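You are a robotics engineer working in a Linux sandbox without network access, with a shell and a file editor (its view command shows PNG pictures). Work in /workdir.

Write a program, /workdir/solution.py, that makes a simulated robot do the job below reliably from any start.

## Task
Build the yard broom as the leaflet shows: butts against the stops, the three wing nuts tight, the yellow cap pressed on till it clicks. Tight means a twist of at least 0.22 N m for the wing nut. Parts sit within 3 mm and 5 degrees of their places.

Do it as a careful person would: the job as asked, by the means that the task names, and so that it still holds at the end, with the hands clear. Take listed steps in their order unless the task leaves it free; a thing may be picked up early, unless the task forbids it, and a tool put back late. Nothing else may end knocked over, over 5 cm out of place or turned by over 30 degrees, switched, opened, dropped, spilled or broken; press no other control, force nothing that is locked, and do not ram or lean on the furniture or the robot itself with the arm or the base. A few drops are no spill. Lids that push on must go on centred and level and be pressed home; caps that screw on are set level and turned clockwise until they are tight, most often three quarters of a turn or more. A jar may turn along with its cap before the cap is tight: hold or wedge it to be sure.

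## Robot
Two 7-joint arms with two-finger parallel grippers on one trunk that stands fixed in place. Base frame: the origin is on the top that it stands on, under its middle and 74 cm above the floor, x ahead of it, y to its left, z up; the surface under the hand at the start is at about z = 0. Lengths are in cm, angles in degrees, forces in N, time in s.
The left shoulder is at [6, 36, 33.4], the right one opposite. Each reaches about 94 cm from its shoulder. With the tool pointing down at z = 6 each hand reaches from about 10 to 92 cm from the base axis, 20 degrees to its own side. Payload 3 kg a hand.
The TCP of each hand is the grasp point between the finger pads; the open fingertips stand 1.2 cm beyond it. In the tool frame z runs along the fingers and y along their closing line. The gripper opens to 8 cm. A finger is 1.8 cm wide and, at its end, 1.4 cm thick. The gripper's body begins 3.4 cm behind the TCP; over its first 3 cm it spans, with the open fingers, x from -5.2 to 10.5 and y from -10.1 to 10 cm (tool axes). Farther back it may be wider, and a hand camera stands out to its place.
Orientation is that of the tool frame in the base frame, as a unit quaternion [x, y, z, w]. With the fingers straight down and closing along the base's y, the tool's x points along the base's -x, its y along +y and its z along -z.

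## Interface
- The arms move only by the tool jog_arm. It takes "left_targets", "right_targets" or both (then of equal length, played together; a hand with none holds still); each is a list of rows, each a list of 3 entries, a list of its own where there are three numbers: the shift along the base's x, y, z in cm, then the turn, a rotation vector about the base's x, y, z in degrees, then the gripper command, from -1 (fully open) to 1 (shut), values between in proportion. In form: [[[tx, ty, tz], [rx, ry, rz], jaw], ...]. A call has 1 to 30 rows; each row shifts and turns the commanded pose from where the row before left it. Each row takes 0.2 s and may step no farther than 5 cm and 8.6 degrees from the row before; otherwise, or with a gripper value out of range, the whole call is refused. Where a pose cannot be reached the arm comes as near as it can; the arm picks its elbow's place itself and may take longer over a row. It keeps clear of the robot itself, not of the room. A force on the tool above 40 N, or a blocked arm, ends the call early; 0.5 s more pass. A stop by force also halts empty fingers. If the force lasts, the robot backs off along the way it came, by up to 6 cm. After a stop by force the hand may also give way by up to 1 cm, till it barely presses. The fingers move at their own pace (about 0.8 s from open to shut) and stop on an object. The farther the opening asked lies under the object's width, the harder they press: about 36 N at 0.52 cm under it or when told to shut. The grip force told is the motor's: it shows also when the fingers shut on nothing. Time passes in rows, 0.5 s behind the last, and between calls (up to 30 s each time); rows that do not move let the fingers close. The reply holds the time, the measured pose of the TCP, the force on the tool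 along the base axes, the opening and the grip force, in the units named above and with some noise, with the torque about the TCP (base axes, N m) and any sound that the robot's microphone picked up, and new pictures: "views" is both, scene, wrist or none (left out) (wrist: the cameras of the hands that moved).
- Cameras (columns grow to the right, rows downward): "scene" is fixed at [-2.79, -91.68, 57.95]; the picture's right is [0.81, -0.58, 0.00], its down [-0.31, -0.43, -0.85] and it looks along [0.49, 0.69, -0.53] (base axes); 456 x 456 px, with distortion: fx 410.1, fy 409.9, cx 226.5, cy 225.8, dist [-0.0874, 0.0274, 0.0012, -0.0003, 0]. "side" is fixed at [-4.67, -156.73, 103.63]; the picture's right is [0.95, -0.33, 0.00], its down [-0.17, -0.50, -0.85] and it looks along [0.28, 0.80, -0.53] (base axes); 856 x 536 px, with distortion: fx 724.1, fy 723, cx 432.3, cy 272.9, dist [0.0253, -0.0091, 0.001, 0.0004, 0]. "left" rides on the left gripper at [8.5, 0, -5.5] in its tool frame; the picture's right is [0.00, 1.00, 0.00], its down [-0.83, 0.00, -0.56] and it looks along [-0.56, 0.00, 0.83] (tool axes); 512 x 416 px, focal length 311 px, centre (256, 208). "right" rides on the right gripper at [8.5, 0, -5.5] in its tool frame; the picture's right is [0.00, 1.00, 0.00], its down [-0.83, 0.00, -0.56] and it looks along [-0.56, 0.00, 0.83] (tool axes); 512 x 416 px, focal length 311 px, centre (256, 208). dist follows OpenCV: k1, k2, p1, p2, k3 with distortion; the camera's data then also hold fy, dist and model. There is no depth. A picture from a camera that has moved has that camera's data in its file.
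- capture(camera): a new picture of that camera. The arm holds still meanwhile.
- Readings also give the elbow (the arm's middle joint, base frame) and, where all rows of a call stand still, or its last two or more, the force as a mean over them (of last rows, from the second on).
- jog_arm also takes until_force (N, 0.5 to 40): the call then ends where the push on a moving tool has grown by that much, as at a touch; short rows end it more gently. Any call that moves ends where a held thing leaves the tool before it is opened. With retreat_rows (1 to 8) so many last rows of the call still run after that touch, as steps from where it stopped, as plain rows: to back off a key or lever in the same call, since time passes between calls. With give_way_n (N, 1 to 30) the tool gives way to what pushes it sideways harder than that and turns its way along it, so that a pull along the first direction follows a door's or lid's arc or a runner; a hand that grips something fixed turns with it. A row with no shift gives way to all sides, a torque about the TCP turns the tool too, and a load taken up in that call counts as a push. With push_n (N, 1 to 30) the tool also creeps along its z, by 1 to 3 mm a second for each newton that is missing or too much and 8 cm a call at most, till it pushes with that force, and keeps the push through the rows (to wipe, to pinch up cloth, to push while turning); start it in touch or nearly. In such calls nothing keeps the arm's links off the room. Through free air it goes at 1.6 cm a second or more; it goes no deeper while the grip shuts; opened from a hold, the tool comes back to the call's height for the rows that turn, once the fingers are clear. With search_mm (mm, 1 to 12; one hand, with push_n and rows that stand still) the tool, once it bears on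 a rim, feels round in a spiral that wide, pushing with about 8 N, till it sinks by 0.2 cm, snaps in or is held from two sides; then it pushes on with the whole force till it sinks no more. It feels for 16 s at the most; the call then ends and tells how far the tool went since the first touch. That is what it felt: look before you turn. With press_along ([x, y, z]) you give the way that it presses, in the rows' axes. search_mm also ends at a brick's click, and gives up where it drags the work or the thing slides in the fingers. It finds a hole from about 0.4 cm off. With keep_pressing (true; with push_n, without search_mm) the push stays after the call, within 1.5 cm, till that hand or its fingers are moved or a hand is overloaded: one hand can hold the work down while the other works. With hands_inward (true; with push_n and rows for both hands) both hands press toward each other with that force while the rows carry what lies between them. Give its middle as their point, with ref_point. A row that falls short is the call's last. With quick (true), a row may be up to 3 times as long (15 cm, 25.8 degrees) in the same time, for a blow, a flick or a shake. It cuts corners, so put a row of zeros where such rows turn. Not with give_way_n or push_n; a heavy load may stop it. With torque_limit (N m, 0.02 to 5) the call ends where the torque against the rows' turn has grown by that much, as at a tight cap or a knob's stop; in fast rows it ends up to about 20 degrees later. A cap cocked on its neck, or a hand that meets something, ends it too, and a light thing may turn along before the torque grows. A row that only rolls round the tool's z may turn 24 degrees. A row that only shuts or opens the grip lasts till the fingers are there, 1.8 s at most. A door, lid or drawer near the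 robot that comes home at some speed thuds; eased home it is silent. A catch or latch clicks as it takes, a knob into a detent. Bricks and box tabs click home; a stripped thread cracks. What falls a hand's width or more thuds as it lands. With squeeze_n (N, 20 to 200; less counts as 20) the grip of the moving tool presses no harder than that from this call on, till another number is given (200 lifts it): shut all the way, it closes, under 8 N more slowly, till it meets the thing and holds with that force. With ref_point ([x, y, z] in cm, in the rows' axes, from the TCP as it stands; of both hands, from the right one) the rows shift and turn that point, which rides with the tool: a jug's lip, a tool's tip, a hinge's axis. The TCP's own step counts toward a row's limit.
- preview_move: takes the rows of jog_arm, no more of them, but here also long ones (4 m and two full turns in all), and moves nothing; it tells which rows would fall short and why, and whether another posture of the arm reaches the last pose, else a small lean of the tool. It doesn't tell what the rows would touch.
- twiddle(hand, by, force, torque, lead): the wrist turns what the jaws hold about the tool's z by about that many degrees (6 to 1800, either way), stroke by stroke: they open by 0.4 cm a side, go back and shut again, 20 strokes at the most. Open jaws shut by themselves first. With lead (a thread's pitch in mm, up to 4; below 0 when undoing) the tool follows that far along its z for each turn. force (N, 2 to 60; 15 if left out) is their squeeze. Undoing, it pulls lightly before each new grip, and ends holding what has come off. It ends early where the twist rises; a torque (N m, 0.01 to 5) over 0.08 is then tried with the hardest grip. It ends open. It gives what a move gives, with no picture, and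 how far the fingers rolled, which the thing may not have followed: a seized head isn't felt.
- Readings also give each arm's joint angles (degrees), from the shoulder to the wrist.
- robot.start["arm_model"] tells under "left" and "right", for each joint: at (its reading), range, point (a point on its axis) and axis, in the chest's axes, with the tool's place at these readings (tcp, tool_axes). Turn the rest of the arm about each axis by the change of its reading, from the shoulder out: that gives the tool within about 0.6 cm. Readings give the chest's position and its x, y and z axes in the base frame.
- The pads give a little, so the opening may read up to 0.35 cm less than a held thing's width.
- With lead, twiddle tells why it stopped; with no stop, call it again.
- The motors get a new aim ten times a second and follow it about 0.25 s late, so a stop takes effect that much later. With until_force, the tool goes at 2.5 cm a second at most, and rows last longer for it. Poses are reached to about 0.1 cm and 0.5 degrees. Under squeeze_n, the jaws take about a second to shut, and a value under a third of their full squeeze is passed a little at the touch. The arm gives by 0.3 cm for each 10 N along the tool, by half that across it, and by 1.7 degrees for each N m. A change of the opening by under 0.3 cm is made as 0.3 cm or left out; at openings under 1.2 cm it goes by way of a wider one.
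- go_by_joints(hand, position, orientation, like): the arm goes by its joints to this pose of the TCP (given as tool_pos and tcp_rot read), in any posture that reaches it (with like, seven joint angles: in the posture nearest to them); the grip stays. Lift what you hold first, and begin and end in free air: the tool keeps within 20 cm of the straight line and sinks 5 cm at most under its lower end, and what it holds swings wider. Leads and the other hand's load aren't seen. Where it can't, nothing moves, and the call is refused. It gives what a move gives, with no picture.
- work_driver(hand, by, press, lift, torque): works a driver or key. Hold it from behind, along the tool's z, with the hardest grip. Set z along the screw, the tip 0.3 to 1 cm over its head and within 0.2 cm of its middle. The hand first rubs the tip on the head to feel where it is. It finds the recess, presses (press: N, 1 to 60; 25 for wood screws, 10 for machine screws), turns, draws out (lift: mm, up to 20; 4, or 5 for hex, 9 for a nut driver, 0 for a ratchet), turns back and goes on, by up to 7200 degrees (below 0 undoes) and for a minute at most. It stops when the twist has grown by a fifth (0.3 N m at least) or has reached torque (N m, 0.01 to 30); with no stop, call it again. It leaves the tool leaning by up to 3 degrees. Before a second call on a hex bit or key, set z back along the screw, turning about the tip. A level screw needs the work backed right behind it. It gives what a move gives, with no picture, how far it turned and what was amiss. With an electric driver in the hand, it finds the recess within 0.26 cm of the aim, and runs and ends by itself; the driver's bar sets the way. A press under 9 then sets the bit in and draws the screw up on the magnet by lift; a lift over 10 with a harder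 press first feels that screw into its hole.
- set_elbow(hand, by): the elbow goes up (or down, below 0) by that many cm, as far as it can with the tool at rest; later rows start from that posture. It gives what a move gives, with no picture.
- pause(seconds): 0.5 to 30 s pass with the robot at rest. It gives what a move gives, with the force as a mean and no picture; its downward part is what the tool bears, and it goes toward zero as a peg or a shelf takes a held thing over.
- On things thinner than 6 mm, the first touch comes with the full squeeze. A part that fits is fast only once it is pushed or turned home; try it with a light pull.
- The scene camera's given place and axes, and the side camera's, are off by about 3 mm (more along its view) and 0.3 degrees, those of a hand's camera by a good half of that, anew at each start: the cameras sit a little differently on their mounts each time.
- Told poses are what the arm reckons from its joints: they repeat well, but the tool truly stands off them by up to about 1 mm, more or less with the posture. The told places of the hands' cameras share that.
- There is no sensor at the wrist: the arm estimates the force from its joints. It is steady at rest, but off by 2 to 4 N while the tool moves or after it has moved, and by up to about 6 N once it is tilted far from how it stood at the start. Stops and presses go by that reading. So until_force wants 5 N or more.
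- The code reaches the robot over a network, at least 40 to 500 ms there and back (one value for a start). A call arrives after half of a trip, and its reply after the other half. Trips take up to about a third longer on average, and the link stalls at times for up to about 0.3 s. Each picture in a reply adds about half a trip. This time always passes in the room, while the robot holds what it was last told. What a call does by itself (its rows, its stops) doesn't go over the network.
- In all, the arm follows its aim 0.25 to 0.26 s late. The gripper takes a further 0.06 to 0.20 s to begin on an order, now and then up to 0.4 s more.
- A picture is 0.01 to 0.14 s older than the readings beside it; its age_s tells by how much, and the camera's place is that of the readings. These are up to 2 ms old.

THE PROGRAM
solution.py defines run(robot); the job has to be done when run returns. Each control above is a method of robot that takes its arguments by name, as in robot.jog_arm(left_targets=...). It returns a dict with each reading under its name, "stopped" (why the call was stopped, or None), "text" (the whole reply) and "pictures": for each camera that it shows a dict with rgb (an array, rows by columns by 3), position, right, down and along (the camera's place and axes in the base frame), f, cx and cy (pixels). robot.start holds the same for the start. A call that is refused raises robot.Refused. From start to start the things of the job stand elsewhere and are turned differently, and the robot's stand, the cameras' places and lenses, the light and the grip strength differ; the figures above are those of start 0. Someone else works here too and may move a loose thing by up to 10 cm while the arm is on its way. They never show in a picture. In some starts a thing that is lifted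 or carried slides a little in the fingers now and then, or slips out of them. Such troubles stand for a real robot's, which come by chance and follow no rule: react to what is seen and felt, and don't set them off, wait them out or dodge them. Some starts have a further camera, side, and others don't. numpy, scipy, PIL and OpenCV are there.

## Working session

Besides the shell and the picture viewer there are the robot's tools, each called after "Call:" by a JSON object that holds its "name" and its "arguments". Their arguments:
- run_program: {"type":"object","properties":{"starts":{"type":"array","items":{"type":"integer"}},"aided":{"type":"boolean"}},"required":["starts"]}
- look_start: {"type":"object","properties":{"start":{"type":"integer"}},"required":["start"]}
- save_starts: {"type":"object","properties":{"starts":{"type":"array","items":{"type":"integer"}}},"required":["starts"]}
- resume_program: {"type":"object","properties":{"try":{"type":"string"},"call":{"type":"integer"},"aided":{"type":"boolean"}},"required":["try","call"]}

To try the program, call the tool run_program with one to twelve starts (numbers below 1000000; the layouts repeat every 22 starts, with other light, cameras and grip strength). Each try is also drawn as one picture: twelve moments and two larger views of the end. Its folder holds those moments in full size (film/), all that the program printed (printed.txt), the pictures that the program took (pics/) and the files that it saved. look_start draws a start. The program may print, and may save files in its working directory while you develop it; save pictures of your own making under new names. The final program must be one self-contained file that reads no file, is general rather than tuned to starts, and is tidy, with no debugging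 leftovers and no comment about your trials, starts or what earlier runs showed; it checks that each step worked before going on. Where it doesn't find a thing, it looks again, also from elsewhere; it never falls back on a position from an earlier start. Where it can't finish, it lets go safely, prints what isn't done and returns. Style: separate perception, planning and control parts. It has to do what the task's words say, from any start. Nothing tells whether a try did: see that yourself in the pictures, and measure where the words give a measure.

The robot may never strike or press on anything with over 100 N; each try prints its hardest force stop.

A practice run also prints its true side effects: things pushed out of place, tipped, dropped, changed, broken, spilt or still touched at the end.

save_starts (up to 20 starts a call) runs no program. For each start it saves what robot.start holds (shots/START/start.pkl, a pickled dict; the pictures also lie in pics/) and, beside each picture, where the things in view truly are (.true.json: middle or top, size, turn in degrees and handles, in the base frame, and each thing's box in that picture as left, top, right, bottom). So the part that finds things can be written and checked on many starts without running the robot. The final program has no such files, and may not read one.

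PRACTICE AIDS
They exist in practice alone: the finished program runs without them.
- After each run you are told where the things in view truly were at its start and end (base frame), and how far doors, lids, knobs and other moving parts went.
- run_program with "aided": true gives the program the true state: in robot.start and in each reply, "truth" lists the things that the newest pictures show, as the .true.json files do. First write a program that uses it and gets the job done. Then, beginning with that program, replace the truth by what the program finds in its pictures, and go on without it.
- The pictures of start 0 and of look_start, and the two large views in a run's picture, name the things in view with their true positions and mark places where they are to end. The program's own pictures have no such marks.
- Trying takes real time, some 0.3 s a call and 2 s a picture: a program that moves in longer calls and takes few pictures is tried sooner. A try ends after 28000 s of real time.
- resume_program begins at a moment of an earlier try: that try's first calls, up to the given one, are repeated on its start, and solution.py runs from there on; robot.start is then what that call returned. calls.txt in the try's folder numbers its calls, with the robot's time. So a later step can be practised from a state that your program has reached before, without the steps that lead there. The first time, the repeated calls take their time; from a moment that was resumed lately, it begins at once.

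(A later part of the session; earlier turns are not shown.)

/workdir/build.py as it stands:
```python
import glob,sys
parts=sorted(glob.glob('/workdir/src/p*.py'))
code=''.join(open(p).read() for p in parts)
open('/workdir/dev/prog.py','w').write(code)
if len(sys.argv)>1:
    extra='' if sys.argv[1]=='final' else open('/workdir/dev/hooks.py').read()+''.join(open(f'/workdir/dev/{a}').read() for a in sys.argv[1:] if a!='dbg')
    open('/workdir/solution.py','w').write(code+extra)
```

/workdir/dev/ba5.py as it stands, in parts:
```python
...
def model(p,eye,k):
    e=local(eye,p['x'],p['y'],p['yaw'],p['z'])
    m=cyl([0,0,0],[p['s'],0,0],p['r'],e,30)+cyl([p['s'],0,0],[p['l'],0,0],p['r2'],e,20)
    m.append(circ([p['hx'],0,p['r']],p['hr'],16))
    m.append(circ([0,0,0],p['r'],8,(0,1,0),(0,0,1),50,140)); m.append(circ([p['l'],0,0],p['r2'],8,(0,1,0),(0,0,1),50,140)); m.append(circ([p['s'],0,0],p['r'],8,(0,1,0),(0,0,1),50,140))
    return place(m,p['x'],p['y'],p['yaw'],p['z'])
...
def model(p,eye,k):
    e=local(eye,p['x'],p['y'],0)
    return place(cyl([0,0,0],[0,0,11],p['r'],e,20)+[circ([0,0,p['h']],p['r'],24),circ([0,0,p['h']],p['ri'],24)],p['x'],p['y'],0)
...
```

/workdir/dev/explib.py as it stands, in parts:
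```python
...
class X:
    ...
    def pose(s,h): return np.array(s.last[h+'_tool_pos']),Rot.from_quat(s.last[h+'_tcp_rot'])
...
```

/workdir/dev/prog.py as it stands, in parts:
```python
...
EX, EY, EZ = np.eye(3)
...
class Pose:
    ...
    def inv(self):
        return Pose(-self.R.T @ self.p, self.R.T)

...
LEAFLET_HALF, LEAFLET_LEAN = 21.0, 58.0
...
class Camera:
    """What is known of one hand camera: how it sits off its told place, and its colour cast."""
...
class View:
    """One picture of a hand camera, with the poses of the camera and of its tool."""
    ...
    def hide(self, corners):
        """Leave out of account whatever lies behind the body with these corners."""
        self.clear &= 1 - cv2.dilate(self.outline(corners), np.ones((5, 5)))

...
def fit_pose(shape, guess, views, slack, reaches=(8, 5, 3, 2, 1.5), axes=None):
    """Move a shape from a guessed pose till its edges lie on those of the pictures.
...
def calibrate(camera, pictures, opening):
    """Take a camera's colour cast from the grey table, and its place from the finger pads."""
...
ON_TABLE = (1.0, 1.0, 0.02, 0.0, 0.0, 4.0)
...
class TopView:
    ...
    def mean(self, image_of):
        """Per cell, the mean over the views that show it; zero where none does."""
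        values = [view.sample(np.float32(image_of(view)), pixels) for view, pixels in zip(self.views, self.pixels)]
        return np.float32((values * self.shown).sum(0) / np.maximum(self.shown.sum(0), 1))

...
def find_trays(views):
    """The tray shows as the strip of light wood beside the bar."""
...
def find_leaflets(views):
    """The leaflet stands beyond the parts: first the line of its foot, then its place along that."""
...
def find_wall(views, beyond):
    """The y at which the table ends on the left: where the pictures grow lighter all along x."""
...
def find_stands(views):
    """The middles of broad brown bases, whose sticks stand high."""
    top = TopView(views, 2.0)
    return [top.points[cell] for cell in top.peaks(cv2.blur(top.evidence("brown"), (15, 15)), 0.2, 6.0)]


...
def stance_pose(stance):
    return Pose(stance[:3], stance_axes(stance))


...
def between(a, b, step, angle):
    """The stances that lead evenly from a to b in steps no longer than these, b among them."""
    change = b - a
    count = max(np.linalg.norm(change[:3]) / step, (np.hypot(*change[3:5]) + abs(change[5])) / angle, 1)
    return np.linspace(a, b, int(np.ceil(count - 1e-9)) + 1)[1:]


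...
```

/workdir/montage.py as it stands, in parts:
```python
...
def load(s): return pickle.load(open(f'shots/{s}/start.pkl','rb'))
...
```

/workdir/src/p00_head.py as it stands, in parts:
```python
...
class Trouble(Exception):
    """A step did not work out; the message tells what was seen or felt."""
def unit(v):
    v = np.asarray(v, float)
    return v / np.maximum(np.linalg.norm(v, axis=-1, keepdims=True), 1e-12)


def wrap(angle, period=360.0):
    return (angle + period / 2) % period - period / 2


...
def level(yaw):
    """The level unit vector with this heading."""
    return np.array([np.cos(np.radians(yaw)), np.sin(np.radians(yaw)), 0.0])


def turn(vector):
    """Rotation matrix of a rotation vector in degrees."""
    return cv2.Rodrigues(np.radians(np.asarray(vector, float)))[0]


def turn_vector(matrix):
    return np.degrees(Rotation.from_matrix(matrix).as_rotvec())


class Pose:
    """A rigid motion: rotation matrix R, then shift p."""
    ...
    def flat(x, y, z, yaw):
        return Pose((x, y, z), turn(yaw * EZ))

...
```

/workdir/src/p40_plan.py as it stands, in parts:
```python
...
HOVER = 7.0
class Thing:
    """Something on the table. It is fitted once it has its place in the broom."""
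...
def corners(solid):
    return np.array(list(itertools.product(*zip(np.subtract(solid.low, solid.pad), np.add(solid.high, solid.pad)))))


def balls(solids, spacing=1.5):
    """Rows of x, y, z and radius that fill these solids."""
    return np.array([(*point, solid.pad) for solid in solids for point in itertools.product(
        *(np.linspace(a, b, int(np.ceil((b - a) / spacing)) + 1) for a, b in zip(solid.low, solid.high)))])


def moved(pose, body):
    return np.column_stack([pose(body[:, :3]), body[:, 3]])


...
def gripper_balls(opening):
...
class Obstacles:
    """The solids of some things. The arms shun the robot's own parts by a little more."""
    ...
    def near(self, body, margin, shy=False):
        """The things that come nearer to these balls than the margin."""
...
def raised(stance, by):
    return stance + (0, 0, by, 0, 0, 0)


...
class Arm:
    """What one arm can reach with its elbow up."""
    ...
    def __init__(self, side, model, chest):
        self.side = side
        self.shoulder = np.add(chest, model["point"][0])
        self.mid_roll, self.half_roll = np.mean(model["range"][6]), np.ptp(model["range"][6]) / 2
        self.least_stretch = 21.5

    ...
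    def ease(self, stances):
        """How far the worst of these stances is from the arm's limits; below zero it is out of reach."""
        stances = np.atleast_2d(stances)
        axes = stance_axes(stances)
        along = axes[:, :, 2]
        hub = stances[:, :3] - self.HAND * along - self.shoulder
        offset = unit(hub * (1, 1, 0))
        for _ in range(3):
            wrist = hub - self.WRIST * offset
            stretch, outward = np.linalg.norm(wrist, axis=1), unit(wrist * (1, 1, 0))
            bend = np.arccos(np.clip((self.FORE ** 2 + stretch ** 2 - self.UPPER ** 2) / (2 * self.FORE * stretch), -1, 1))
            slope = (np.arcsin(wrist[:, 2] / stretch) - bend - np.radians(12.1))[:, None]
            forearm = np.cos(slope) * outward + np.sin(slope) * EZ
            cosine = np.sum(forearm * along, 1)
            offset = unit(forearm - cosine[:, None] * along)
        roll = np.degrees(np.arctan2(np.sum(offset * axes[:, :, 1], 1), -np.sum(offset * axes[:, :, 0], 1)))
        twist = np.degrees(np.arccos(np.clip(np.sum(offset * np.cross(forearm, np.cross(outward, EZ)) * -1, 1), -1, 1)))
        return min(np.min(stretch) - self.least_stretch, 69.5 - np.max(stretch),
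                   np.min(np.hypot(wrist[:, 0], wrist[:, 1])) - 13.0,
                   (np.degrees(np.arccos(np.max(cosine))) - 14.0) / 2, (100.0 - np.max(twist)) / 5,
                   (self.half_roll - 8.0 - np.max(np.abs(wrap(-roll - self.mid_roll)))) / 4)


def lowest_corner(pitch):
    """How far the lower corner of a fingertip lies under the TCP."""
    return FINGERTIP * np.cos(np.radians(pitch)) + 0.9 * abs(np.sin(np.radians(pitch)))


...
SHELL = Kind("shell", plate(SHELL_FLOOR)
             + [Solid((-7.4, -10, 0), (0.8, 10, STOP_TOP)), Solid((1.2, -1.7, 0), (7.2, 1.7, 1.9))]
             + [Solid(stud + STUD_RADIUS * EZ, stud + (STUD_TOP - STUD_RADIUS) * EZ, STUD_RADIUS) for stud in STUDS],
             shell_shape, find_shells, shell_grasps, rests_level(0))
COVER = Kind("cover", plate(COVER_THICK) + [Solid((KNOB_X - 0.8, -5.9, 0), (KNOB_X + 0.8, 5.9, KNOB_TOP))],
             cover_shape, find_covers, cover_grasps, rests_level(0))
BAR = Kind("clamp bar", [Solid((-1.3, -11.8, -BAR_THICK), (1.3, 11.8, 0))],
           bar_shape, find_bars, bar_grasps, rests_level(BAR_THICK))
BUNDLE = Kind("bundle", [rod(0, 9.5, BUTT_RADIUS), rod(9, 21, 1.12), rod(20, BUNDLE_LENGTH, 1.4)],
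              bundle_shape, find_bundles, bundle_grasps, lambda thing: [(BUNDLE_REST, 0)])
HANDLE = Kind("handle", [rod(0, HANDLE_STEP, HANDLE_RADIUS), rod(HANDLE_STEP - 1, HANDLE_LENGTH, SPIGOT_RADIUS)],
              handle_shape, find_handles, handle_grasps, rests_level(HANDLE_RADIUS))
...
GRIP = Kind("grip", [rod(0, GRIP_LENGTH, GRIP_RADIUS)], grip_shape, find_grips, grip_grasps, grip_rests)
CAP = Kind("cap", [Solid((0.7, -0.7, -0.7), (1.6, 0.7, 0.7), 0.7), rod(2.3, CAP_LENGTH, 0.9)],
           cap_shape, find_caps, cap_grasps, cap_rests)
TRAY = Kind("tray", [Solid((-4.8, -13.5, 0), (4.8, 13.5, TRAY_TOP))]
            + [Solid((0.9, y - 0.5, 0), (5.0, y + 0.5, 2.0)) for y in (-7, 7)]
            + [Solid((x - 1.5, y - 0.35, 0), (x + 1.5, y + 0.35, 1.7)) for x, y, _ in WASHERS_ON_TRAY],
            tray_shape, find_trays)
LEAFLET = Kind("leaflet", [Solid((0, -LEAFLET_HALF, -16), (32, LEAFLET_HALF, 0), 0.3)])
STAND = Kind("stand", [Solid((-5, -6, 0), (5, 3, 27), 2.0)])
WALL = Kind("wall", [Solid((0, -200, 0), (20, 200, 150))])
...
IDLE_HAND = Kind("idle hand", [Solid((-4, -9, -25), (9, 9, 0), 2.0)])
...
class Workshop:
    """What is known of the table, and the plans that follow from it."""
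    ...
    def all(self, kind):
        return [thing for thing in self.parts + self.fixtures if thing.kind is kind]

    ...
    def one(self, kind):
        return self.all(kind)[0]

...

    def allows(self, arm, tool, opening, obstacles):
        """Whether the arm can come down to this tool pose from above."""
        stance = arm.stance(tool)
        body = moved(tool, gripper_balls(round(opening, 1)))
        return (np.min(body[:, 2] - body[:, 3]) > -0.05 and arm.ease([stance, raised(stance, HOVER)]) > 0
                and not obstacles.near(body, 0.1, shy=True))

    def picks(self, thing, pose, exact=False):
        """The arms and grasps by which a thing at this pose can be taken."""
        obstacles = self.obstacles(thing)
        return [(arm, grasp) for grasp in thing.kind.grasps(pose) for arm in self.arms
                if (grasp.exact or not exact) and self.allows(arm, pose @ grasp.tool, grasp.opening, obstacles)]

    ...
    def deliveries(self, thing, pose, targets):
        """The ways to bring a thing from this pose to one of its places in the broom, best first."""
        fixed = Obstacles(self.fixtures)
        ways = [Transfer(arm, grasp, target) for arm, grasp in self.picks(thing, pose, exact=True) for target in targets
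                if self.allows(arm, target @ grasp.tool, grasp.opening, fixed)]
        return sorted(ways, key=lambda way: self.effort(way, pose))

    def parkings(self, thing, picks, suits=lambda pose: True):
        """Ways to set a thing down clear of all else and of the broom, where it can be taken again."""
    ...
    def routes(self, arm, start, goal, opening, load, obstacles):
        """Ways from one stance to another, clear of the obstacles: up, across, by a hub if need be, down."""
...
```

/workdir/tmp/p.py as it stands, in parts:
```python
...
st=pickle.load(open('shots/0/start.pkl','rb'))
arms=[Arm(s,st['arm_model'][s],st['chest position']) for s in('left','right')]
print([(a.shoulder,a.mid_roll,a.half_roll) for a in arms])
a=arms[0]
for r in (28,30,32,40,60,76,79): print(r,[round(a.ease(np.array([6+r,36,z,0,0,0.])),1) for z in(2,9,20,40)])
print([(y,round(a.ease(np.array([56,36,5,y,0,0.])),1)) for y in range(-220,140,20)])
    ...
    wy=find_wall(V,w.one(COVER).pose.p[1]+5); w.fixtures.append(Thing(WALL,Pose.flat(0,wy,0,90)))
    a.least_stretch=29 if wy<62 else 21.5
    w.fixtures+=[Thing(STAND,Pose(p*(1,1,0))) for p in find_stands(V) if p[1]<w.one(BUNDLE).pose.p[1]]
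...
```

```bash
cd /workdir && python3 - <<'E'
import re
p='src/p40_plan.py'; s=open(p).read()
a=s.index('        self.mid_roll, self.half_roll'); b=s.index('        self.least_stretch = 21.5')
s=s[:a]+'''        self.mid_roll = np.mean(model["range"][6]) * np.sign(model["axis"][0][2] * -1)
        self.half_roll = np.ptp(model["range"][6]) / 2
'''+s[b:]
a=s.index('        offset = unit(hub * (1, 1, 0))'); b=s.index('def lowest_corner')
s=s[:a]+'''        outward = unit(hub * (1, 1, 0))
        offset = unit(outward - np.sum(outward * along, 1, keepdims=True) * along)
        wrist = hub - self.WRIST * offset
        stretch = np.linalg.norm(wrist, axis=1)
        bend = np.arccos(np.clip((self.FORE ** 2 + stretch ** 2 - self.UPPER ** 2) / (2 * self.FORE * stretch), -1, 1))
        lean = np.arctan2(np.sum(outward * along, 1), -along[:, 2])
        flex = np.degrees(np.arcsin(wrist[:, 2] / stretch) - bend - lean) + 77.9
        aside = np.degrees(np.arcsin(np.abs(np.sum(np.cross(outward, EZ) * along, 1))))
        roll = np.degrees(np.arctan2(np.sum(offset * axes[:, :, 1], 1), -np.sum(offset * axes[:, :, 0], 1)))
        return np.min([stretch - self.least_stretch, 69.5 - stretch, np.sum(wrist * outward, 1) - 11.0,
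                       (flex + 25.0 - 1.2 * aside) / 2,
                       (self.half_roll - 6.0 - 0.6 * aside - np.abs(wrap(-roll - self.mid_roll))) / 4])


'''+s[b:]
s=s.replace("self.least_stretch = 21.5","self.least_stretch = 20.8")
open(p,'w').write(s)
E
python3 build.py && sed -i 's/else 21.5/else 20.8/; s/for r in (28,30,32,40,60,76,79)/for r in (21,23,26,28,30,40,60,76,79)/; s/for z in(2,9,20,40)/for z in(2,5,12,22,40)/' tmp/p.py && python3 tmp/p.py 2>&1 | cut -c1-400
```

```text
/workdir/dev/prog.py:1123: UserWarning: Gimbal lock detected. Setting third angle to zero since it is not possible to uniquely determine all angles.
  if self.allows(arm, (target @ grasp.tool).shifted(0.1 * EZ), grasp.opening, others)]
[(array([ 6.  , 36.01, 33.4 ]), np.float64(-45.0), np.float64(164.0)), (array([  6.  , -35.99,  33.4 ]), np.float64(45.0), np.float64(164.0))]
21 [np.float64(-4.6), np.float64(-6.4), np.float64(-8.6), np.float64(-5.5), np.float64(1.2)]
23 [np.float64(-3.0), np.float64(-4.6), np.float64(-6.6), np.float64(-3.8), np.float64(3.2)]
26 [np.float64(-0.5), np.float64(-2.0), np.float64(-3.6), np.float64(-1.2), np.float64(6.2)]
28 [np.float64(1.2), np.float64(-0.1), np.float64(-1.6), np.float64(0.5), np.float64(8.2)]
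30 [np.float64(2.9), np.float64(1.8), np.float64(0.4), np.float64(2.4), np.float64(10.2)]
40 [np.float64(12.2), np.float64(11.3), np.float64(10.4), np.float64(11.8), np.float64(20.2)]
60 [np.float64(17.2), np.float64(17.7), np.float64(18.3), np.float64(17.5), np.float64(11.5)]
76 [np.float64(1.5), np.float64(1.9), np.float64(2.3), np.float64(1.7), np.float64(-3.0)]
79 [np.float64(-1.5), np.float64(-1.1), np.float64(-0.7), np.float64(-1.3), np.float64(-5.8)]
[(-220, np.float64(-4.2)), (-200, np.float64(0.8)), (-180, np.float64(5.8)), (-160, np.float64(10.8)), (-140, np.float64(15.8)), (-120, np.float64(20.8)), (-100, np.float64(21.1)), (-80, np.float64(21.1)), (-60, np.float64(21.1)), (-40, np.float64(21.1)), (-20, np.float64(21.1)), (0, np.float64(21.1)), (20, np.float64(21.1)), (40, np.float64(18.2)), (60, np.float64(13.2)), (80, np.float64(8.2)), (
[(-220, np.float64(-24.0)), (-200, np.float64(-22.8)), (-180, np.float64(-14.1)), (-160, np.float64(-22.8)), (-140, np.float64(-24.0)), (-120, np.float64(-17.1)), (-100, np.float64(-4.1)), (-80, np.float64(10.6)), (-60, np.float64(17.4)), (-40, np.float64(13.8)), (-20, np.float64(11.4)), (0, np.float64(10.6)), (20, np.float64(11.4)), (40, np.float64(13.8)), (60, np.float64(9.3)), (80, np.float64(4
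[(-220, np.float64(-6.0)), (-200, np.float64(-0.2)), (-180, np.float64(5.8)), (-160, np.float64(9.3)), (-140, np.float64(12.7)), (-120, np.float64(16.0)), (-100, np.float64(12.4)), (-80, np.float64(3.1)), (-60, np.float64(-4.2)), (-40, np.float64(-8.1)), (-20, np.float64(-7.3)), (0, np.float64(-1.8)), (20, np.float64(-7.3)), (40, np.float64(-8.1)), (60, np.float64(-4.2)), (80, np.float64(0.8)), (1
005_start1 y0 -1 site (41.00,16.00,0.00 y90.0 t0.0,0.0) 1.2
   picks [('shell', 0, 0), ('cover', 6, 2), ('bundle', 5, 0), ('bundle', 10, 2), ('bundle', 12, 2), ('bundle', 10, 2), ('bundle', 8, 2), ('bundle', 10, 2), ('bundle', 6, 2), ('bundle', 8, 2), ('handle', 10, 1), ('grip', 9, 0), ('cap', 0, 0), ('clamp bar', 6, 2)]
   park grip ('left', '(18.00,63.00,0.00 y0.0 t90.0,0.0)', array([ 17.,  24.,   9.,   0., -60.,   0.]), array([ 18.,  63.,   9.,  -0., -60.,   0.])) 2.2
   park handle ('left', '(9.30,55.14,1.20 y28.1 t0.0,0.0)', array([39., 28.,  2., -2., -0.,  0.]), array([26., 64.,  2., 28., -0.,  0.])) 0.2
005_start2 y0 -19 site (34.00,16.00,0.00 y78.0 t0.0,0.0) 1.1
   picks [('shell', 2, 2), ('cover', 6, 2), ('bundle', 12, 3), ('bundle', 11, 2), ('bundle', 6, 0), ('bundle', 8, 2), ('bundle', 8, 2), ('bundle', 6, 2), ('bundle', 9, 2), ('bundle', 10, 2), ('handle', 10, 1), ('grip', 9, 0), ('cap', 4, 2), ('clamp bar', 6, 2)]
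   park grip ('right', '(75.00,-18.00,0.00 y0.0 t90.0,0.0)', array([ 69., -12.,  10.,   0.,  -0.,   0.]), array([ 75., -18.,  10.,   0.,  -0.,   0.])) 1.6
   park handle ('left', '(4.34,63.33,1.20 y-1.1 t0.0,0.0)', array([31., 13.,  1., -1., -0.,  0.]), array([23., 63.,  2., -1., -0.,  0.])) 0.4
005_start3 y0 -10 site (36.00,18.00,0.00 y86.0 t0.0,0.0) 1.0
   picks [('shell', 1, 1), ('cover', 6, 2), ('bundle', 9, 2), ('bundle', 6, 2), ('bundle', 10, 2), ('bundle', 8, 2), ('bundle', 10, 2), ('bundle', 10, 2), ('bundle', 16, 4), ('bundle', 8, 2), ('handle', 6, 1), ('grip', 23, 0), ('cap', 0, 0), ('clamp bar', 6, 2)]
   park grip ('right', '(69.00,-9.00,0.00 y0.0 t90.0,0.0)', array([63., -2., 10.,  0., -0.,  0.]), array([69., -9., 10.,  0., -0.,  0.])) 3.6
   park handle ('right', '(60.59,-32.39,1.20 y59.7 t0.0,0.0)', array([26., 18.,  2., -0., -0.,  0.]), array([ 68., -19.,   2.,  60.,  -0.,   0.])) 0.5
005_start6 y0 -40 site (33.00,-2.00,0.00 y-78.0 t0.0,0.0) 0.8
   picks [('shell', 2, 2), ('cover', 6, 2), ('bundle', 2, 0), ('bundle', 9, 2), ('bundle', 12, 2), ('bundle', 12, 2), ('bundle', 9, 2), ('bundle', 6, 1), ('bundle', 2, 0), ('bundle', 0, 0), ('handle', 4, 0), ('grip', 26, 0), ('cap', 4, 2), ('clamp bar', 9, 3)]
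   park grip ('left', '(24.00,36.00,0.00 y0.0 t90.0,0.0)', array([ 28., -18.,   9.,   0., -60.,   0.]), array([ 24.,  36.,   9.,   0., -60.,   0.])) 3.3
   park handle ('right', '(54.65,-62.47,1.20 y30.5 t0.0,0.0)', array([ 36., -12.,   2.,   1.,  -0.,   0.]), array([ 71., -53.,   2.,  31.,  -0.,   0.])) 0.5
005_start7 y0 -30 site (33.00,12.00,0.00 y78.0 t0.0,0.0) 1.1
   picks [('shell', 4, 4), ('cover', 6, 2), ('bundle', 6, 1), ('bundle', 4, 1), ('bundle', 11, 2), ('bundle', 10, 2), ('bundle', 12, 4), ('bundle', 10, 3), ('bundle', 11, 4), ('bundle', 12, 4), ('handle', 8, 2), ('grip', 14, 0), ('cap', 4, 2), ('clamp bar', 8, 2)]
   park grip ('left', '(24.00,36.00,0.00 y0.0 t90.0,0.0)', array([  11.,  -12.,    9., -180.,   50.,    0.]), array([  24.,   36.,    9., -180.,   50.,    0.])) 2.0
   park handle ('right', '(9.67,3.57,1.20 y60.0 t0.0,0.0)', array([37., -4.,  1.,  0., -0.,  0.]), array([17., 17.,  2., 60., -0.,  0.])) 0.2
005_start10 y0 -29 site (37.00,-12.00,0.00 y98.0 t0.0,0.0) 2.1
   picks [('shell', 4, 4), ('cover', 6, 2), ('bundle', 4, 0), ('bundle', 10, 2), ('bundle', 7, 0), ('bundle', 12, 4), ('bundle', 10, 2), ('bundle', 8, 0), ('bundle', 12, 4), ('bundle', 13, 4), ('handle', 12, 2), ('grip', 19, 0), ('cap', 4, 2), ('clamp bar', 6, 2)]
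   park grip ('right', '(69.00,-33.00,0.00 y0.0 t90.0,0.0)', array([ 61., -29.,  10.,  -0.,  -0.,   0.]), array([ 69., -33.,  10.,   0.,  -0.,   0.])) 2.3
   park handle ('left', '(57.36,25.66,1.20 y-91.2 t0.0,0.0)', array([38., -4.,  1., -1., -0.,  0.]), array([ 57.,  11.,   1., -91.,  -0.,   0.])) 0.2
005_start12 y0 -40 site (34.00,0.00,0.00 y-82.0 t0.0,0.0) 0.8
   picks [('shell', 4, 4), ('cover', 6, 2), ('bundle', 6, 1), ('bundle', 0, 0), ('bundle', 4, 0), ('bundle', 10, 2), ('bundle', 9, 2), ('bundle', 9, 2), ('bundle', 12, 2), ('bundle', 12, 2), ('handle', 10, 1), ('grip', 12, 0), ('cap', 30, 0), ('clamp bar', 6, 2)]
   park grip ('left', '(57.00,30.00,0.00 y0.0 t90.0,0.0)', array([   6.,  -15.,   10., -150.,   -0.,    0.]), array([  57.,   30.,   10., -150.,   -0.,    0.])) 2.6
   park handle ('left', '(49.39,22.68,1.20 y4.6 t0.0,0.0)', array([ 26., -12.,   1.,   5.,  -0.,   0.]), array([64., 24.,  2.,  5., -0.,  0.])) 0.4
005_start16 y0 0 site (43.00,16.00,0.00 y90.0 t0.0,0.0) 1.4
   picks [('shell', 0, 0), ('cover', 3, 1), ('bundle', 10, 2), ('bundle', 10, 2), ('bundle', 10, 2), ('bundle', 7, 2), ('bundle', 10, 2), ('bundle', 14, 2), ('bundle', 4, 0), ('bundle', 6, 2), ('handle', 4, 0), ('grip', 35, 0), ('cap', 10, 0), ('clamp bar', 6, 2)]
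   park grip ('left', '(18.00,57.00,0.00 y0.0 t90.0,0.0)', array([ 34.,  20.,   9.,   0., -60.,   0.]), array([ 18.,  57.,   9.,   0., -60.,   0.])) 7.2
   park handle ('left', '(6.24,52.26,1.20 y27.7 t0.0,0.0)', array([41., 26.,  2., -2., -0.,  0.]), array([23., 61.,  2., 28., -0.,  0.])) 0.3
```

```bash
cd /workdir && cat > src/p50_control.py <<'E'


# ======================================================================================
# Control
# ======================================================================================

class Hand:
    """One arm with its gripper and its camera. It keeps the last readings and knows its load."""

    def __init__(self, robot, arm):
        self.robot, self.arm, self.side = robot, arm, arm.side
        self.camera = Camera()
        self.bias = np.zeros(3)
        self.opening = 8.0
        self.load, self.held = None, None
        self.read(robot.start)

    def read(self, reply):
        mine = {key[len(self.side) + 1:]: value for key, value in reply.items() if key.startswith(self.side)}
        self.tool = Pose(mine["tool_pos"] + self.bias, Rotation.from_quat(mine["tcp_rot"]).as_matrix())
        self.width, self.force, self.moment = mine["width"], np.array(mine["wrist_force"]), np.array(mine["moment"])
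        self.stopped, self.reply = reply["stopped"], reply
        if self.load:
            self.load.pose = self.tool @ self.held

    @property
    def stance(self):
        return self.arm.stance(self.tool)

    def rows(self, stances, step=4.5, angle=8.0):
        """The rows that lead from where the tool is through these stances."""
        path = [self.stance]
        for stance in stances:
            path.extend(between(path[-1], stance, step, angle))
        poses = [stance_pose(stance) for stance in path]
        return [self.row(b.p - a.p, turn_vector(b.R @ a.R.T)) for a, b in zip(poses, poses[1:])]

    def row(self, shift=(0, 0, 0), spin=(0, 0, 0)):
        return [[float(x) for x in shift], [float(x) for x in spin], float(np.clip(1 - self.opening / 4, -1, 1))]

    def jog(self, rows, **options):
        self.read(self.robot.jog_arm(**{self.side + "_targets": rows}, **options))

    def reaches(self, stances):
        """Ask the robot whether the arm gets through these stances."""
        reply = self.robot.preview_move(**{self.side + "_targets": self.rows(stances, 40.0, 40.0)[:30]})
        return not reply.get(self.side + " hand would fall short")

    def miss(self, stance):
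        """How far the tool is from a stance, as a length: a degree counts as it does 12 cm out."""
        goal = stance_pose(stance)
        return np.linalg.norm(goal.p - self.tool.p) + 0.2 * np.linalg.norm(turn_vector(goal.R @ self.tool.R.T))

    def move(self, *stances, step=4.5):
        """Go through free air."""
        rows = self.rows(stances, step)
        for first in range(0, len(rows), 30):
            aim = self.tool.p + np.sum([row[0] for row in rows[first:first + 30]], axis=0)
            self.jog(rows[first:first + 30])
            if self.stopped or np.linalg.norm(aim - self.tool.p) > 1.0:
                raise Trouble(f"the {self.side} arm was held up: {self.stopped or 'out of reach'}")

    def settle(self, stance, within=0.08):
        for _ in range(4):
            if self.miss(stance) > within:
                self.move(stance)

    def feel(self, stance, force=6.0, step=0.5):
        """Go slowly toward a stance; tell whether something was met on the way."""
        while True:
            rows = self.rows([stance], step)
            self.jog(rows[:30], until_force=force)
            if self.stopped or len(rows) <= 30:
                return bool(self.stopped)

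    def open(self, opening):
        self.opening, self.load = opening, None
        self.jog([self.row()])

    def shut(self):
        self.opening = 0.0
        self.jog([self.row()])

    def hold(self, thing, held):
        self.load, self.held = thing, held
        thing.pose = self.tool @ held

    def picture(self):
        self.jog([self.row()], views="wrist")
        return self.reply["pictures"][self.side]

    def look(self):
        """Take a picture, and from now on count the tool's place as that picture does."""
        view = View(self.picture(), self.camera, self.width)
        self.bias += view.tool.p - self.tool.p
        self.read(self.reply)
        return view
E
cat > dev/hooks.py <<'E'


# ---------------- dev hooks (not in the final program) ----------------
import sys, pickle, time, os, traceback
np.set_printoptions(precision=2, suppress=True, linewidth=220)
_log = open('log.txt', 'w', buffering=1)
_out = sys.stdout
def log(*a): print(*a, file=_log)
def fp(p): return f'({p.p[0]:.2f},{p.p[1]:.2f},{p.p[2]:.2f} y{p.yaw:.1f} t{np.degrees(np.arcsin(np.clip(p.R[2,0],-1,1))):.1f},{np.degrees(np.arcsin(np.clip(p.R[2,1],-1,1))):.1f})'
class Spy:
    def __init__(s, robot, n0=0): s.r = robot; s.n = n0; s.start = robot.start; s.Refused = robot.Refused
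    def __getattr__(s, name):
        f = getattr(s.r, name)
        def call(**kw):
            r = f(**kw); s.n += 1; s.last = r
            hs = [h for h in ('left', 'right') if h + '_targets' in kw or kw.get('hand') == h]
            opts = {k: v for k, v in kw.items() if not k.endswith('_targets')}
            if name == 'preview_move':
                short = [r.get(h + ' hand would fall short') for h in hs]
                if any(short): log(f'  #{s.n} preview', hs, str(short)[:160])
                return r
            t = ''
            for h in hs:
                q = Rotation.from_matrix(Rotation.from_quat(r[h + '_tcp_rot']).as_matrix() * (-1, 1, -1)).as_euler('ZYX', degrees=True) * (1, -1, 1)
                t += f" {h[0].upper()}{len(kw.get(h + '_targets', []))} {np.array(r[h + '_tool_pos'])} {np.round(q, 1)} F{np.array(r[h + '_wrist_force'])} Mz{r[h + '_moment'][2]} w{r[h + '_width']} g{r[h + '_grip_force']}"
            extra = {k: v for k, v in r.items() if not k.startswith(('left', 'right', 'chest')) and k not in ('text', 'clock', 'pictures', 'stopped', 'truth')}
            log(f"  #{s.n} {r['clock']:.1f}{'' if name == 'jog_arm' else ' ' + name}{t}", opts or '', r['stopped'] or '', extra or '')
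            return r
        return call
_views = []
_look = Hand.look
def _spy_look(self):
    v = _look(self); v.n = self.robot.n
    P = dict(self.reply['pictures'][self.side]); P['rgb'] = np.asarray(P['rgb'], np.uint8)
    P.update(hand=self.side, width=self.width, offset=(self.camera.offset.p, self.camera.offset.R), gains=self.camera.gains, truth=self.reply.get('truth'))
    if SAVE_VIEWS: pickle.dump(P, open(f'v{v.n:04d}.pkl', 'wb'))
    return v
SAVE_VIEWS = True
Hand.look = _spy_look
KINDS = {k.name: k for k in list(globals().values()) if isinstance(k, Kind)}
class _P(pickle.Pickler):
    def persistent_id(s, o):
        if isinstance(o, Kind): return ('kind', o.name)
        if isinstance(o, Spy): return ('robot',)
        if isinstance(o, type) and o.__name__ in globals() and globals()[o.__name__] is o and o.__module__ == Pose.__module__: return ('class', o.__name__)
def save_state(job, name):
    rep = {h: h.reply for h in job.hands}
    for h in job.hands: h.reply = None
    _P(open(f'ck_{name}.pkl', 'wb')).dump(job)
    for h in job.hands: h.reply = rep[h]
    log(f'== checkpoint {name} at call {job.hands[0].robot.n}')
    open('ck.txt', 'a').write(f'{name} {job.hands[0].robot.n}\n')
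def load_state(robot, run, name):
    n = [int(l.split()[1]) for l in open(f'/workdir/runs/{run}/ck.txt') if l.split()[0] == name][-1]
    spy = Spy(robot, n)
    class U(pickle.Unpickler):
        def persistent_load(s, pid): return KINDS[pid[1]] if pid[0] == 'kind' else spy if pid[0] == 'robot' else globals()[pid[1]]
    job = U(open(f'/workdir/runs/{run}/ck_{name}.pkl', 'rb')).load()
    for h in job.hands: h.read(robot.start)
    return job
E
```

```text
(no output)
```

```bash
cd /workdir && ls src dev && tail -5 src/p50_control.py && tail -3 dev/hooks.py
```

```text
dev:
__pycache__
ba.py
ba2.py
ba3.py
ba4.py
ba5.py
ba_shell.py
corr0.pkl
explib.py
hooks.py
mosaic.py
prog.py
t.py
tl.py
vis.py

src:
p00_head.py
p10_shapes.py
p20_view.py
p30_find.py
p40_plan.py
p50_control.py
        """Take a picture, and from now on count the tool's place as that picture does."""
        view = View(self.picture(), self.camera, self.width)
        self.bias += view.tool.p - self.tool.p
        self.read(self.reply)
        return view
    job = U(open(f'/workdir/runs/{run}/ck_{name}.pkl', 'rb')).load()
    for h in job.hands: h.read(robot.start)
    return job
```

```bash
cd /workdir && cat > src/p60_handle.py <<'E'


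class Handler:
    """Finds, takes, carries and sets down things with both hands, and checks each of these."""

    def __init__(self, robot):
        start = robot.start
        arms = [Arm(side, start["arm_model"][side], start["chest position"]) for side in ("left", "right")]
        self.hands = [Hand(robot, arm) for arm in arms]
        self.shop = Workshop(arms)

    def hand(self, arm):
        return self.hands[self.shop.arms.index(arm)]

    def other(self, hand):
        return self.hands[1 - self.hands.index(hand)]

    def survey(self):
        """Look over the whole table from high up, with one hand after the other."""
        left, right = self.hands
        left_y, right_y = left.tool.p[1], right.tool.p[1]
        tour = [(left, 50, max(left_y, 25), 0, 0),
                (right, 58, right_y - 6, -25, 0), (right, 30, right_y - 6, -30, 0),
                (left, 40, max(left_y + 5, 36), -10, 0),
                (right, 30, right_y + 16, -30, 0), (right, 58, right_y + 16, -25, 0),
                (right, 45, min(right_y, -25), -10, 0),
                (left, 60, left_y - 6, -25, 0), (left, 32, left_y - 6, -30, 0),
                (left, 36, left_y + 10, -30, 12), (left, 62, left_y + 10, -25, 12)]
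        pictures = {hand: [] for hand in self.hands}
        for hand, x, y, pitch, roll in tour:
            hand.move(np.array([x, y, 36, 0, pitch, roll], float))
            if pitch < -20:
                pictures[hand].append(hand.picture())
        for hand in self.hands:
            calibrate(hand.camera, pictures[hand], hand.width)
        return [View(picture, hand.camera, hand.width) for hand in self.hands for picture in pictures[hand]]

    def travel(self, hand, goal, then=()):
        """Bring a hand to a stance by a clear route, from which it can also go on through those of then."""
        load = moved(hand.held, balls(hand.load.kind.solids)) if hand.load else None
        idle = Thing(IDLE_HAND, self.other(hand).tool)
        obstacles = Obstacles([idle] + [thing for thing in self.shop.parts + self.shop.fixtures if thing is not hand.load])
        for route in itertools.islice(self.shop.routes(hand.arm, hand.stance, goal, hand.opening, load, obstacles), 8):
            if hand.reaches([*route, *then]):
                hand.move(*route, step=3.5 if hand.load else 4.8)
                return
        raise Trouble(f"the {hand.side} hand has no clear way")

    def park(self, hand):
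        stance = self.shop.parking_stance(hand.arm)
        if np.linalg.norm(hand.tool.p - stance[:3]) > 2.0:
            self.travel(hand, stance)

    def bring(self, hand, goal, then=()):
        self.park(self.other(hand))
        self.travel(hand, goal, then)

    def look(self, hand):
        """A view in which the load is left out of account."""
        view = hand.look()
        for solid in hand.load.kind.solids if hand.load else ():
            view.hide(hand.load.pose(corners(solid)))
        return view

    def refit(self, thing, views, slack=ON_TABLE, reaches=(14, 9, 6, 4, 3, 2, 1.5)):
        """Correct a thing's pose from close views; tell whether it is still there."""
        middle = Pose(thing.pose(np.mean(balls(thing.kind.solids)[:, :3], axis=0)))
        fit = fit_pose(thing.kind.shape, thing.pose, views, slack, reaches, middle)
        log('refit', thing.kind.name, fp(thing.pose), '->', fp(fit.pose), round(fit.share, 2), fit.seen)
        if fit.share > 0.45:
            thing.pose = fit.pose
        return fit.share > 0.45

    def take(self, thing, arm, grasp):
        hand = self.hand(arm)
        hand.opening = grasp.opening
        goal = arm.stance(thing.pose @ grasp.tool)
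        self.bring(hand, raised(goal, HOVER), [goal])
        if not self.refit(thing, [hand.look()]):
            raise Trouble(f"the {thing.kind.name} is not where it was")
        goal = arm.stance(thing.pose @ grasp.tool)
        hand.move(raised(goal, 3.0))
        hand.settle(raised(goal, 3.0), 0.15)
        if hand.feel(goal, 8.0):
            raise Trouble(f"the fingers met something over the {thing.kind.name}")
        hand.settle(goal, 0.1)
        hand.shut()
        log('width', hand.width, 'expected', grasp.width)
        if not -0.5 < hand.width - grasp.width < 0.3:
            raise Trouble(f"the fingers missed the {thing.kind.name}")
        hand.hold(thing, grasp.tool.inv())
        hand.move(raised(goal, HOVER), step=2.5)
        return hand

    def check_load(self, hand):
        """Measure how the load sits in the fingers."""
        view = hand.look()
        fit = fit_pose(hand.load.kind.shape, hand.load.pose, [view], (0.5, 0.05, 0.15, 0.3, 3.0, 0.5),
                       (14, 9, 6, 4, 3, 2, 1.5), hand.tool)
        held = hand.tool.inv() @ fit.pose
        change = held @ hand.held.inv()
        log('in hand', hand.load.kind.name, change.p, turn_vector(change.R), round(fit.share, 2), fit.seen)
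        if fit.share < 0.4:
            raise Trouble(f"the {hand.load.kind.name} is not in the fingers as it was taken")
        hand.hold(hand.load, held)

    def set_down(self, hand, target, opening):
        self.bring(hand, raised(hand.arm.stance(target @ hand.held.inv()), HOVER))
        self.check_load(hand)
        goal = hand.arm.stance(target @ hand.held.inv())
        hand.move(raised(goal, 1.5))
        hand.settle(raised(goal, 1.5), 0.15)
        hand.feel(raised(goal, -0.3), 6.0, 0.3)
        thing = hand.load
        hand.open(opening)
        thing.pose = target
        hand.move(raised(hand.stance, HOVER))
        return self.refit(thing, [hand.look()])
E
python3 - <<'E'
p='/workdir/src/p40_plan.py'; s=open(p).read()
s=s.replace('''    def allows(self, arm, tool, opening, obstacles):''','''    def parking_stance(self, arm):
        """High up and drawn in, turned away from the other arm as far as the wall lets it."""
        walls = Obstacles(self.all(WALL))
        for yaw in np.sign(arm.shoulder[1]) * np.arange(50, -31, -10):
            stance = np.r_[arm.shoulder[:2] + 32 * level(yaw)[:2], 42, yaw, 0, 0]
            if not walls.near(moved(stance_pose(stance), gripper_balls(8.0)), 6.0):
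                break
        return stance

    def allows(self, arm, tool, opening, obstacles):''')
open(p,'w').write(s)
E
cat > dev/e1.py <<'E'
def stock(job):
    V=job.survey(); w=job.shop
    for k in (SHELL,COVER,BUNDLE,HANDLE,GRIP,CAP,BAR): w.parts+=[Thing(k,p) for p in k.find(V)]
    w.fixtures+=[Thing(TRAY,find_trays(V)[0]),Thing(LEAFLET,find_leaflets(V)[0]@Pose(R=turn(-LEAFLET_LEAN*EY)))]
    wy=find_wall(V,w.one(COVER).pose.p[1]+5); w.fixtures.append(Thing(WALL,Pose.flat(0,wy,0,90)))
    w.arms[0].least_stretch=29 if wy<62 else 20.8
    w.fixtures+=[Thing(STAND,Pose(p*(1,1,0))) for p in find_stands(V) if p[1]<w.one(BUNDLE).pose.p[1]]
    for t in w.parts+w.fixtures: log(t.kind.name,fp(t.pose))
    return V
def run(robot):
    job=Handler(Spy(robot)); w=job.shop
    try:
        stock(job); save_state(job,'survey')
        w.site=Pose.flat(35,7,0,90)
        h=w.one(HANDLE)
        way=next(w.parkings(h,w.picks(h,h.pose))); log('park',fp(way.target))
        hand=job.take(h,way.arm,way.grasp); job.set_down(hand,way.target,way.grasp.opening)
        save_state(job,'handle')
        s=w.one(SHELL)
        way=w.deliveries(s,s.pose,[w.site])[0]
        hand=job.take(s,way.arm,way.grasp); job.set_down(hand,way.target,way.grasp.opening)
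        save_state(job,'shell')
    except Exception: traceback.print_exc(file=_log); traceback.print_exc()
E
python3 build.py e1.py
```

```text
(no output)
```

Call:
{"name": "run_program", "arguments": {"starts": [2]}}

```text
start 2: the program ran to its end; ended at 69 s after 54 calls; force stops 0; side effects: none; picture: runs/008_start2/film.png
truly, at the start (base frame, cm): grooved broom shell middle [31.6, 27.9, 2.4], turned -100.0 degrees; broom bundle middle [15.1, -12.5, 1.2], turned -68.0 degrees; broom bundle middle [26.8, -21.0, 1.2], turned -90.0 degrees; broom bundle middle [31.6, -21.0, 1.2], turned -90.0 degrees; broom bundle middle [36.4, -21.0, 1.2], turned -90.0 degrees; broom bundle middle [41.2, -21.0, 1.2], turned -90.0 degrees; broom bundle middle [46.0, -21.0, 1.2], turned -90.0 degrees; broom bundle middle [50.7, -21.6, 1.2], turned -91.0 degrees; broom bundle middle [60.5, -16.3, 1.2], turned -85.0 degrees; broom handle middle [28.5, 13.3, 1.2], turned 179.0 degrees; handle grip middle [69.3, -12.2, 5.5], turned 17.0 degrees; clamp bar middle [55.8, 28.2, 2.2], turned 2.0 degrees; broom head cover middle [62.8, 56.3, 1.1], turned 98.0 degrees; washer middle [49.8, 39.6, 1.8], turned 92.0 degrees; washer middle [50.0, 34.6, 1.8], turned 92.0 degrees; washer middle [50.1, 29.6, 1.8], turned 92.0 degrees
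truly, at the end (base frame, cm): grooved broom shell middle [31.6, 27.9, 2.4], turned -100.0 degrees; broom bundle middle [15.1, -12.5, 1.2], turned -68.0 degrees; broom bundle middle [26.8, -21.0, 1.2], turned -90.0 degrees; broom bundle middle [31.6, -21.0, 1.2], turned -90.0 degrees; broom bundle middle [36.4, -21.0, 1.2], turned -90.0 degrees; broom bundle middle [41.2, -21.0, 1.2], turned -90.0 degrees; broom bundle middle [46.0, -21.0, 1.2], turned -90.0 degrees; broom bundle middle [50.7, -21.6, 1.2], turned -91.0 degrees; broom bundle middle [60.5, -16.3, 1.2], turned -85.0 degrees; broom handle middle [23.7, 56.9, 1.2], turned -150.0 degrees; handle grip middle [69.3, -12.2, 5.5], turned 17.0 degrees; clamp bar middle [55.8, 28.2, 2.2], turned 2.0 degrees; broom head cover middle [62.8, 56.3, 1.1], turned 98.0 degrees; washer middle [49.8, 39.6, 1.8], turned 92.0 degrees; washer middle [50.0, 34.6, 1.8], turned 92.0 degrees; washer middle [50.1, 29.6, 1.8], turned 92.0 degrees
Traceback (most recent call last):
  File "solution.py", line 1469, in run
    hand=job.take(s,way.arm,way.grasp); job.set_down(hand,way.target,way.grasp.opening)
  File "solution.py", line 1348, in take
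    self.bring(hand, raised(goal, HOVER), [goal])
    ~~~~~~~~~~^^^^^^^^^^^^^^^^^^^^^^^^^^^^^^^^^^^
  File "solution.py", line 1326, in bring
    self.travel(hand, goal, then)
    ~~~~~~~~~~~^^^^^^^^^^^^^^^^^^
  File "solution.py", line 1317, in travel
    raise Trouble(f"the {hand.side} hand has no clear way")
<run_path>.Trouble: the right hand has no clear way
```

```bash
cd /workdir && sed -n 12,200p runs/008_start2/log.txt | cut -c1-200
```

```text
  #12 18.5 L6 [59.95 37.57 36.12] [  0.  -25.2  -0.3] F[-2.2  0.1 -0.7] Mz-0.08 w7.99 g0.1   
  #13 20.2 L1 [60.08 37.49 36.02] [  0.  -25.2  -0.3] F[-3.1  0.2 -1.1] Mz-0.08 w7.99 g0.0 {'views': 'wrist'}  
  #14 22.1 L7 [31.86 37.46 36.05] [ -0.3 -29.5   0. ] F[-0.9 -0.9 -1.7] Mz-0.32 w7.99 g0.1   
  #15 22.9 L1 [31.93 37.44 36.07] [ -0.3 -29.8   0. ] F[-0.9 -0.8 -1.7] Mz-0.31 w7.99 g0.0 {'views': 'wrist'}  
  #16 24.3 L4 [35.98 53.46 35.97] [  0.2 -30.2  11.7] F[-3.1 -0.7 -2. ] Mz-0.15 w7.99 g0.1   
  #17 25.0 L1 [35.98 53.41 35.96] [  0.2 -30.   11.9] F[-2.7 -0.9 -2. ] Mz-0.18 w7.99 g0.0 {'views': 'wrist'}  
  #18 26.9 L6 [62.1  53.39 35.93] [ -0.3 -25.2  11.8] F[-1.1 -0.4  0.5] Mz-0.2 w7.99 g0.1   
  #19 27.7 L1 [62.08 53.49 36.  ] [ -0.3 -25.2  11.8] F[-1.5 -0.4  0.4] Mz-0.24 w7.99 g0.1 {'views': 'wrist'}  
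shell (31.84,28.12,0.00 y-100.0 t0.0,0.0)
cover (63.04,56.55,-0.00 y98.5 t0.0,0.0)
bundle (59.14,1.01,0.90 y-85.1 t1.0,0.0)
bundle (51.12,-4.24,0.90 y-91.0 t1.0,0.0)
bundle (41.42,-3.62,0.90 y-90.6 t1.0,0.0)
bundle (26.90,-3.63,0.90 y-90.3 t1.0,0.0)
bundle (46.27,-3.62,0.90 y-90.7 t1.0,0.0)
bundle (31.90,-3.77,0.90 y-90.7 t1.0,0.0)
bundle (36.58,-3.65,0.90 y-90.5 t1.0,0.0)
bundle (8.53,3.57,0.90 y-67.2 t1.0,0.0)
handle (12.10,13.37,1.20 y-0.8 t0.0,0.0)
grip (69.33,-12.35,0.00 y0.0 t90.0,0.0)
cap (39.22,2.83,1.40 y135.4 t0.0,0.0)
clamp bar (55.94,28.46,2.32 y1.6 t0.0,0.0)
robot (5.99,36.01,0.00 y0.0 t0.0,0.0)
robot (5.99,-35.99,0.00 y0.0 t0.0,0.0)
pole (0.00,0.00,0.00 y0.0 t0.0,0.0)
wall (87.50,0.00,0.00 y0.0 t0.0,0.0)
tray (52.98,28.46,0.00 y1.5 t0.0,0.0)
leaflet (67.03,15.07,0.00 y1.3 t58.0,0.0)
wall (0.00,73.55,0.00 y90.0 t0.0,0.0)
stand (40.02,-45.35,0.00 y0.0 t0.0,0.0)
== checkpoint survey at call 19
park (9.45,48.88,1.20 y29.2 t0.0,0.0)
  #21 36.7 R12 [ 26.45 -60.46  41.92] [-50.1   0.    0.3] F[ 1.2 -0.3 -1. ] Mz-0.01 w7.99 g0.1   
  #23 41.4 L18 [30.6  13.18  8.58] [-0.6  0.1  0.5] F[-0.9  0.3  0.5] Mz0.01 w4.0 g0.1   
  #24 42.1 L1 [30.61 13.13  8.58] [-0.6 -0.   0.2] F[-1.1  0.5  0.3] Mz0.02 w4.0 g0.0 {'views': 'wrist'}  
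refit handle (12.10,13.37,1.20 y-0.8 t0.0,0.0) -> (12.11,13.57,1.20 y-0.5 t0.0,0.0) 0.81 90
  #25 43.1 L1 [30.49 13.31  4.46] [-0.6 -0.1 -0.1] F[-1.3 -0.6 -0.6] Mz0.07 w4.0 g0.1   
  #26 44.8 L6 [30.56 13.38  1.49] [-0.6  0.3  0. ] F[-3.5 -0.1  0.5] Mz-0.11 w4.0 g0.2 {'until_force': 8.0}  
  #27 45.6 L1 [30.45 13.39  1.5 ] [-0.6 -0.2 -0.2] F[-3.   0.   0.5] Mz-0.1 w4.0 g0.0   
  #28 46.3 L1 [30.55 13.36  1.6 ] [-0.2 -0.   0.3] F[-3.1  1.3  0.6] Mz-0.14 w4.0 g0.0   
  #29 47.3 L1 [30.58 13.39  1.48] [-0.5  0.2  0. ] F[-2.6  0.1 -0.5] Mz0.17 w4.0 g0.2   
  #30 48.0 L1 [30.47 13.33  1.48] [-0.6  0.2  0. ] F[-2.7  0.1 -0.4] Mz0.23 w4.0 g0.1   
  #31 49.0 L1 [30.48 13.34  1.49] [-0.5 -0.3 -0.2] F[-2.5 -0.2  0.6] Mz0.29 w2.32 g25.1   
width 2.32 expected 2.4
  #32 50.2 L3 [30.44 13.44  8.52] [-0.5  0.1  0.2] F[-1.3  0.  -2.1] Mz-0.07 w2.32 g26.7   
  #34 55.0 L18 [25.54 57.81  8.53] [29.2 -0.  -0.1] F[ 0.   0.2 -1.2] Mz-0.02 w2.32 g26.1   
  #35 55.7 L1 [25.54 57.81  8.51] [29.2  0.1 -0.1] F[-0.3  0.  -1.1] Mz-0.03 w2.32 g26.4 {'views': 'wrist'}  
in hand handle [-0.    0.01  0.05] [-0.   -0.41  0.21] 0.69 36
  #36 58.4 L2 [25.43 57.9   3.01] [29.2 -0.1 -0.1] F[-1.4  0.6 -0.7] Mz-0.12 w2.32 g25.9   
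  #37 59.2 L1 [25.57 57.83  3.09] [29.2 -0.7 -0. ] F[-1.5  0.2 -0.7] Mz-0.18 w2.32 g25.9   
  #38 59.9 L1 [25.42 57.89  3.1 ] [29.7 -0.6  0.5] F[-1.2 -0.1 -1.1] Mz-0.12 w2.32 g25.6   
  #39 60.7 L1 [25.56 57.85  3.16] [29.3 -0.1 -0.4] F[-1.6  1.4 -1.2] Mz-0.21 w2.32 g26.0   
  #40 61.4 L1 [25.5  57.82  2.98] [29.3 -0.6  0.3] F[-1.8  1.2 -0.9] Mz-0.08 w2.32 g25.9   
  #41 63.4 L6 [25.48 57.89  1.51] [29.5 -0.2  0.1] F[-3.1  2.   0.5] Mz0.14 w2.32 g26.2 {'until_force': 6.0} stopped in row 6 (left hand): the force on the tool changed by as much as was asked; the co
  #42 64.4 L1 [25.48 57.89  1.5 ] [29.5 -0.4 -0. ] F[-3.7  1.9 -0.1] Mz0.1 w4.02 g0.0   
  #43 65.3 L2 [25.44 57.89  8.46] [29.7 -0.3 -0.1] F[-1.   0.8  0.6] Mz-0.09 w4.02 g0.1   
  #44 66.1 L1 [25.47 57.89  8.44] [29.7 -0.4 -0. ] F[-1.   0.8  0.9] Mz-0.06 w4.02 g0.1 {'views': 'wrist'}  
refit handle (9.45,48.88,1.20 y29.2 t0.0,0.0) -> (9.60,48.79,1.20 y29.9 t0.0,0.0) 0.85 92
== checkpoint handle at call 44
  #46 68.7 L10 [30.38 56.5  42.03] [39.8 -0.   0. ] F[-1.2  0.3 -1.3] Mz-0.08 w4.02 g0.1   
  #47 preview ['right'] ['row 7, 8, 9, 10, 11 (row 7: the arm would meet the other arm; short by 3.2 cm and 12.0 degrees; another posture of the arm reaches the last pose)']
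  #48 preview ['right'] ['row 6, 7, 8, 9, 10, 11 (row 6: the arm would meet the other arm; short by 4.8 cm and 28.0 degrees; another posture of the arm reaches the last pose)']
  #49 preview ['right'] ['row 7, 8, 9, 10, 11 (row 7: the arm would meet the other arm; short by 7.0 cm and 32.0 degrees; another posture of the arm reaches the last pose)']
  #50 preview ['right'] ['row 7, 8, 9, 10, 11 (row 7: the arm would meet the other arm; short by 2.3 cm and 8.0 degrees; another posture of the arm reaches the last pose)']
  #51 preview ['right'] ['row 7, 8, 9, 10, 11 (row 7: the arm would meet the other arm; short by 1.6 cm and 5.0 degrees; another posture of the arm reaches the last pose)']
  #52 preview ['right'] ['row 8, 9, 10, 11 (row 8: the arm would meet the other arm; short by 13.7 cm and 37.0 degrees; another posture of the arm reaches the last pose)']
  #53 preview ['right'] ['row 8, 9, 10, 11 (row 8: the arm would meet the other arm; short by 12.5 cm and 29.0 degrees; another posture of the arm reaches the last pose)']
  #54 preview ['right'] ['row 8, 9, 10, 11 (row 8: the arm would meet the other arm; short by 10.8 cm and 23.0 degrees; another posture of the arm reaches the last pose)']
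Traceback (most recent call last):
  File "solution.py", line 1469, in run
    hand=job.take(s,way.arm,way.grasp); job.set_down(hand,way.target,way.grasp.opening)
  File "solution.py", line 1348, in take
    self.bring(hand, raised(goal, HOVER), [goal])
    ~~~~~~~~~~^^^^^^^^^^^^^^^^^^^^^^^^^^^^^^^^^^^
  File "solution.py", line 1326, in bring
    self.travel(hand, goal, then)
    ~~~~~~~~~~~^^^^^^^^^^^^^^^^^^
  File "solution.py", line 1317, in travel
    raise Trouble(f"the {hand.side} hand has no clear way")
<run_path>.Trouble: the right hand has no clear way
```

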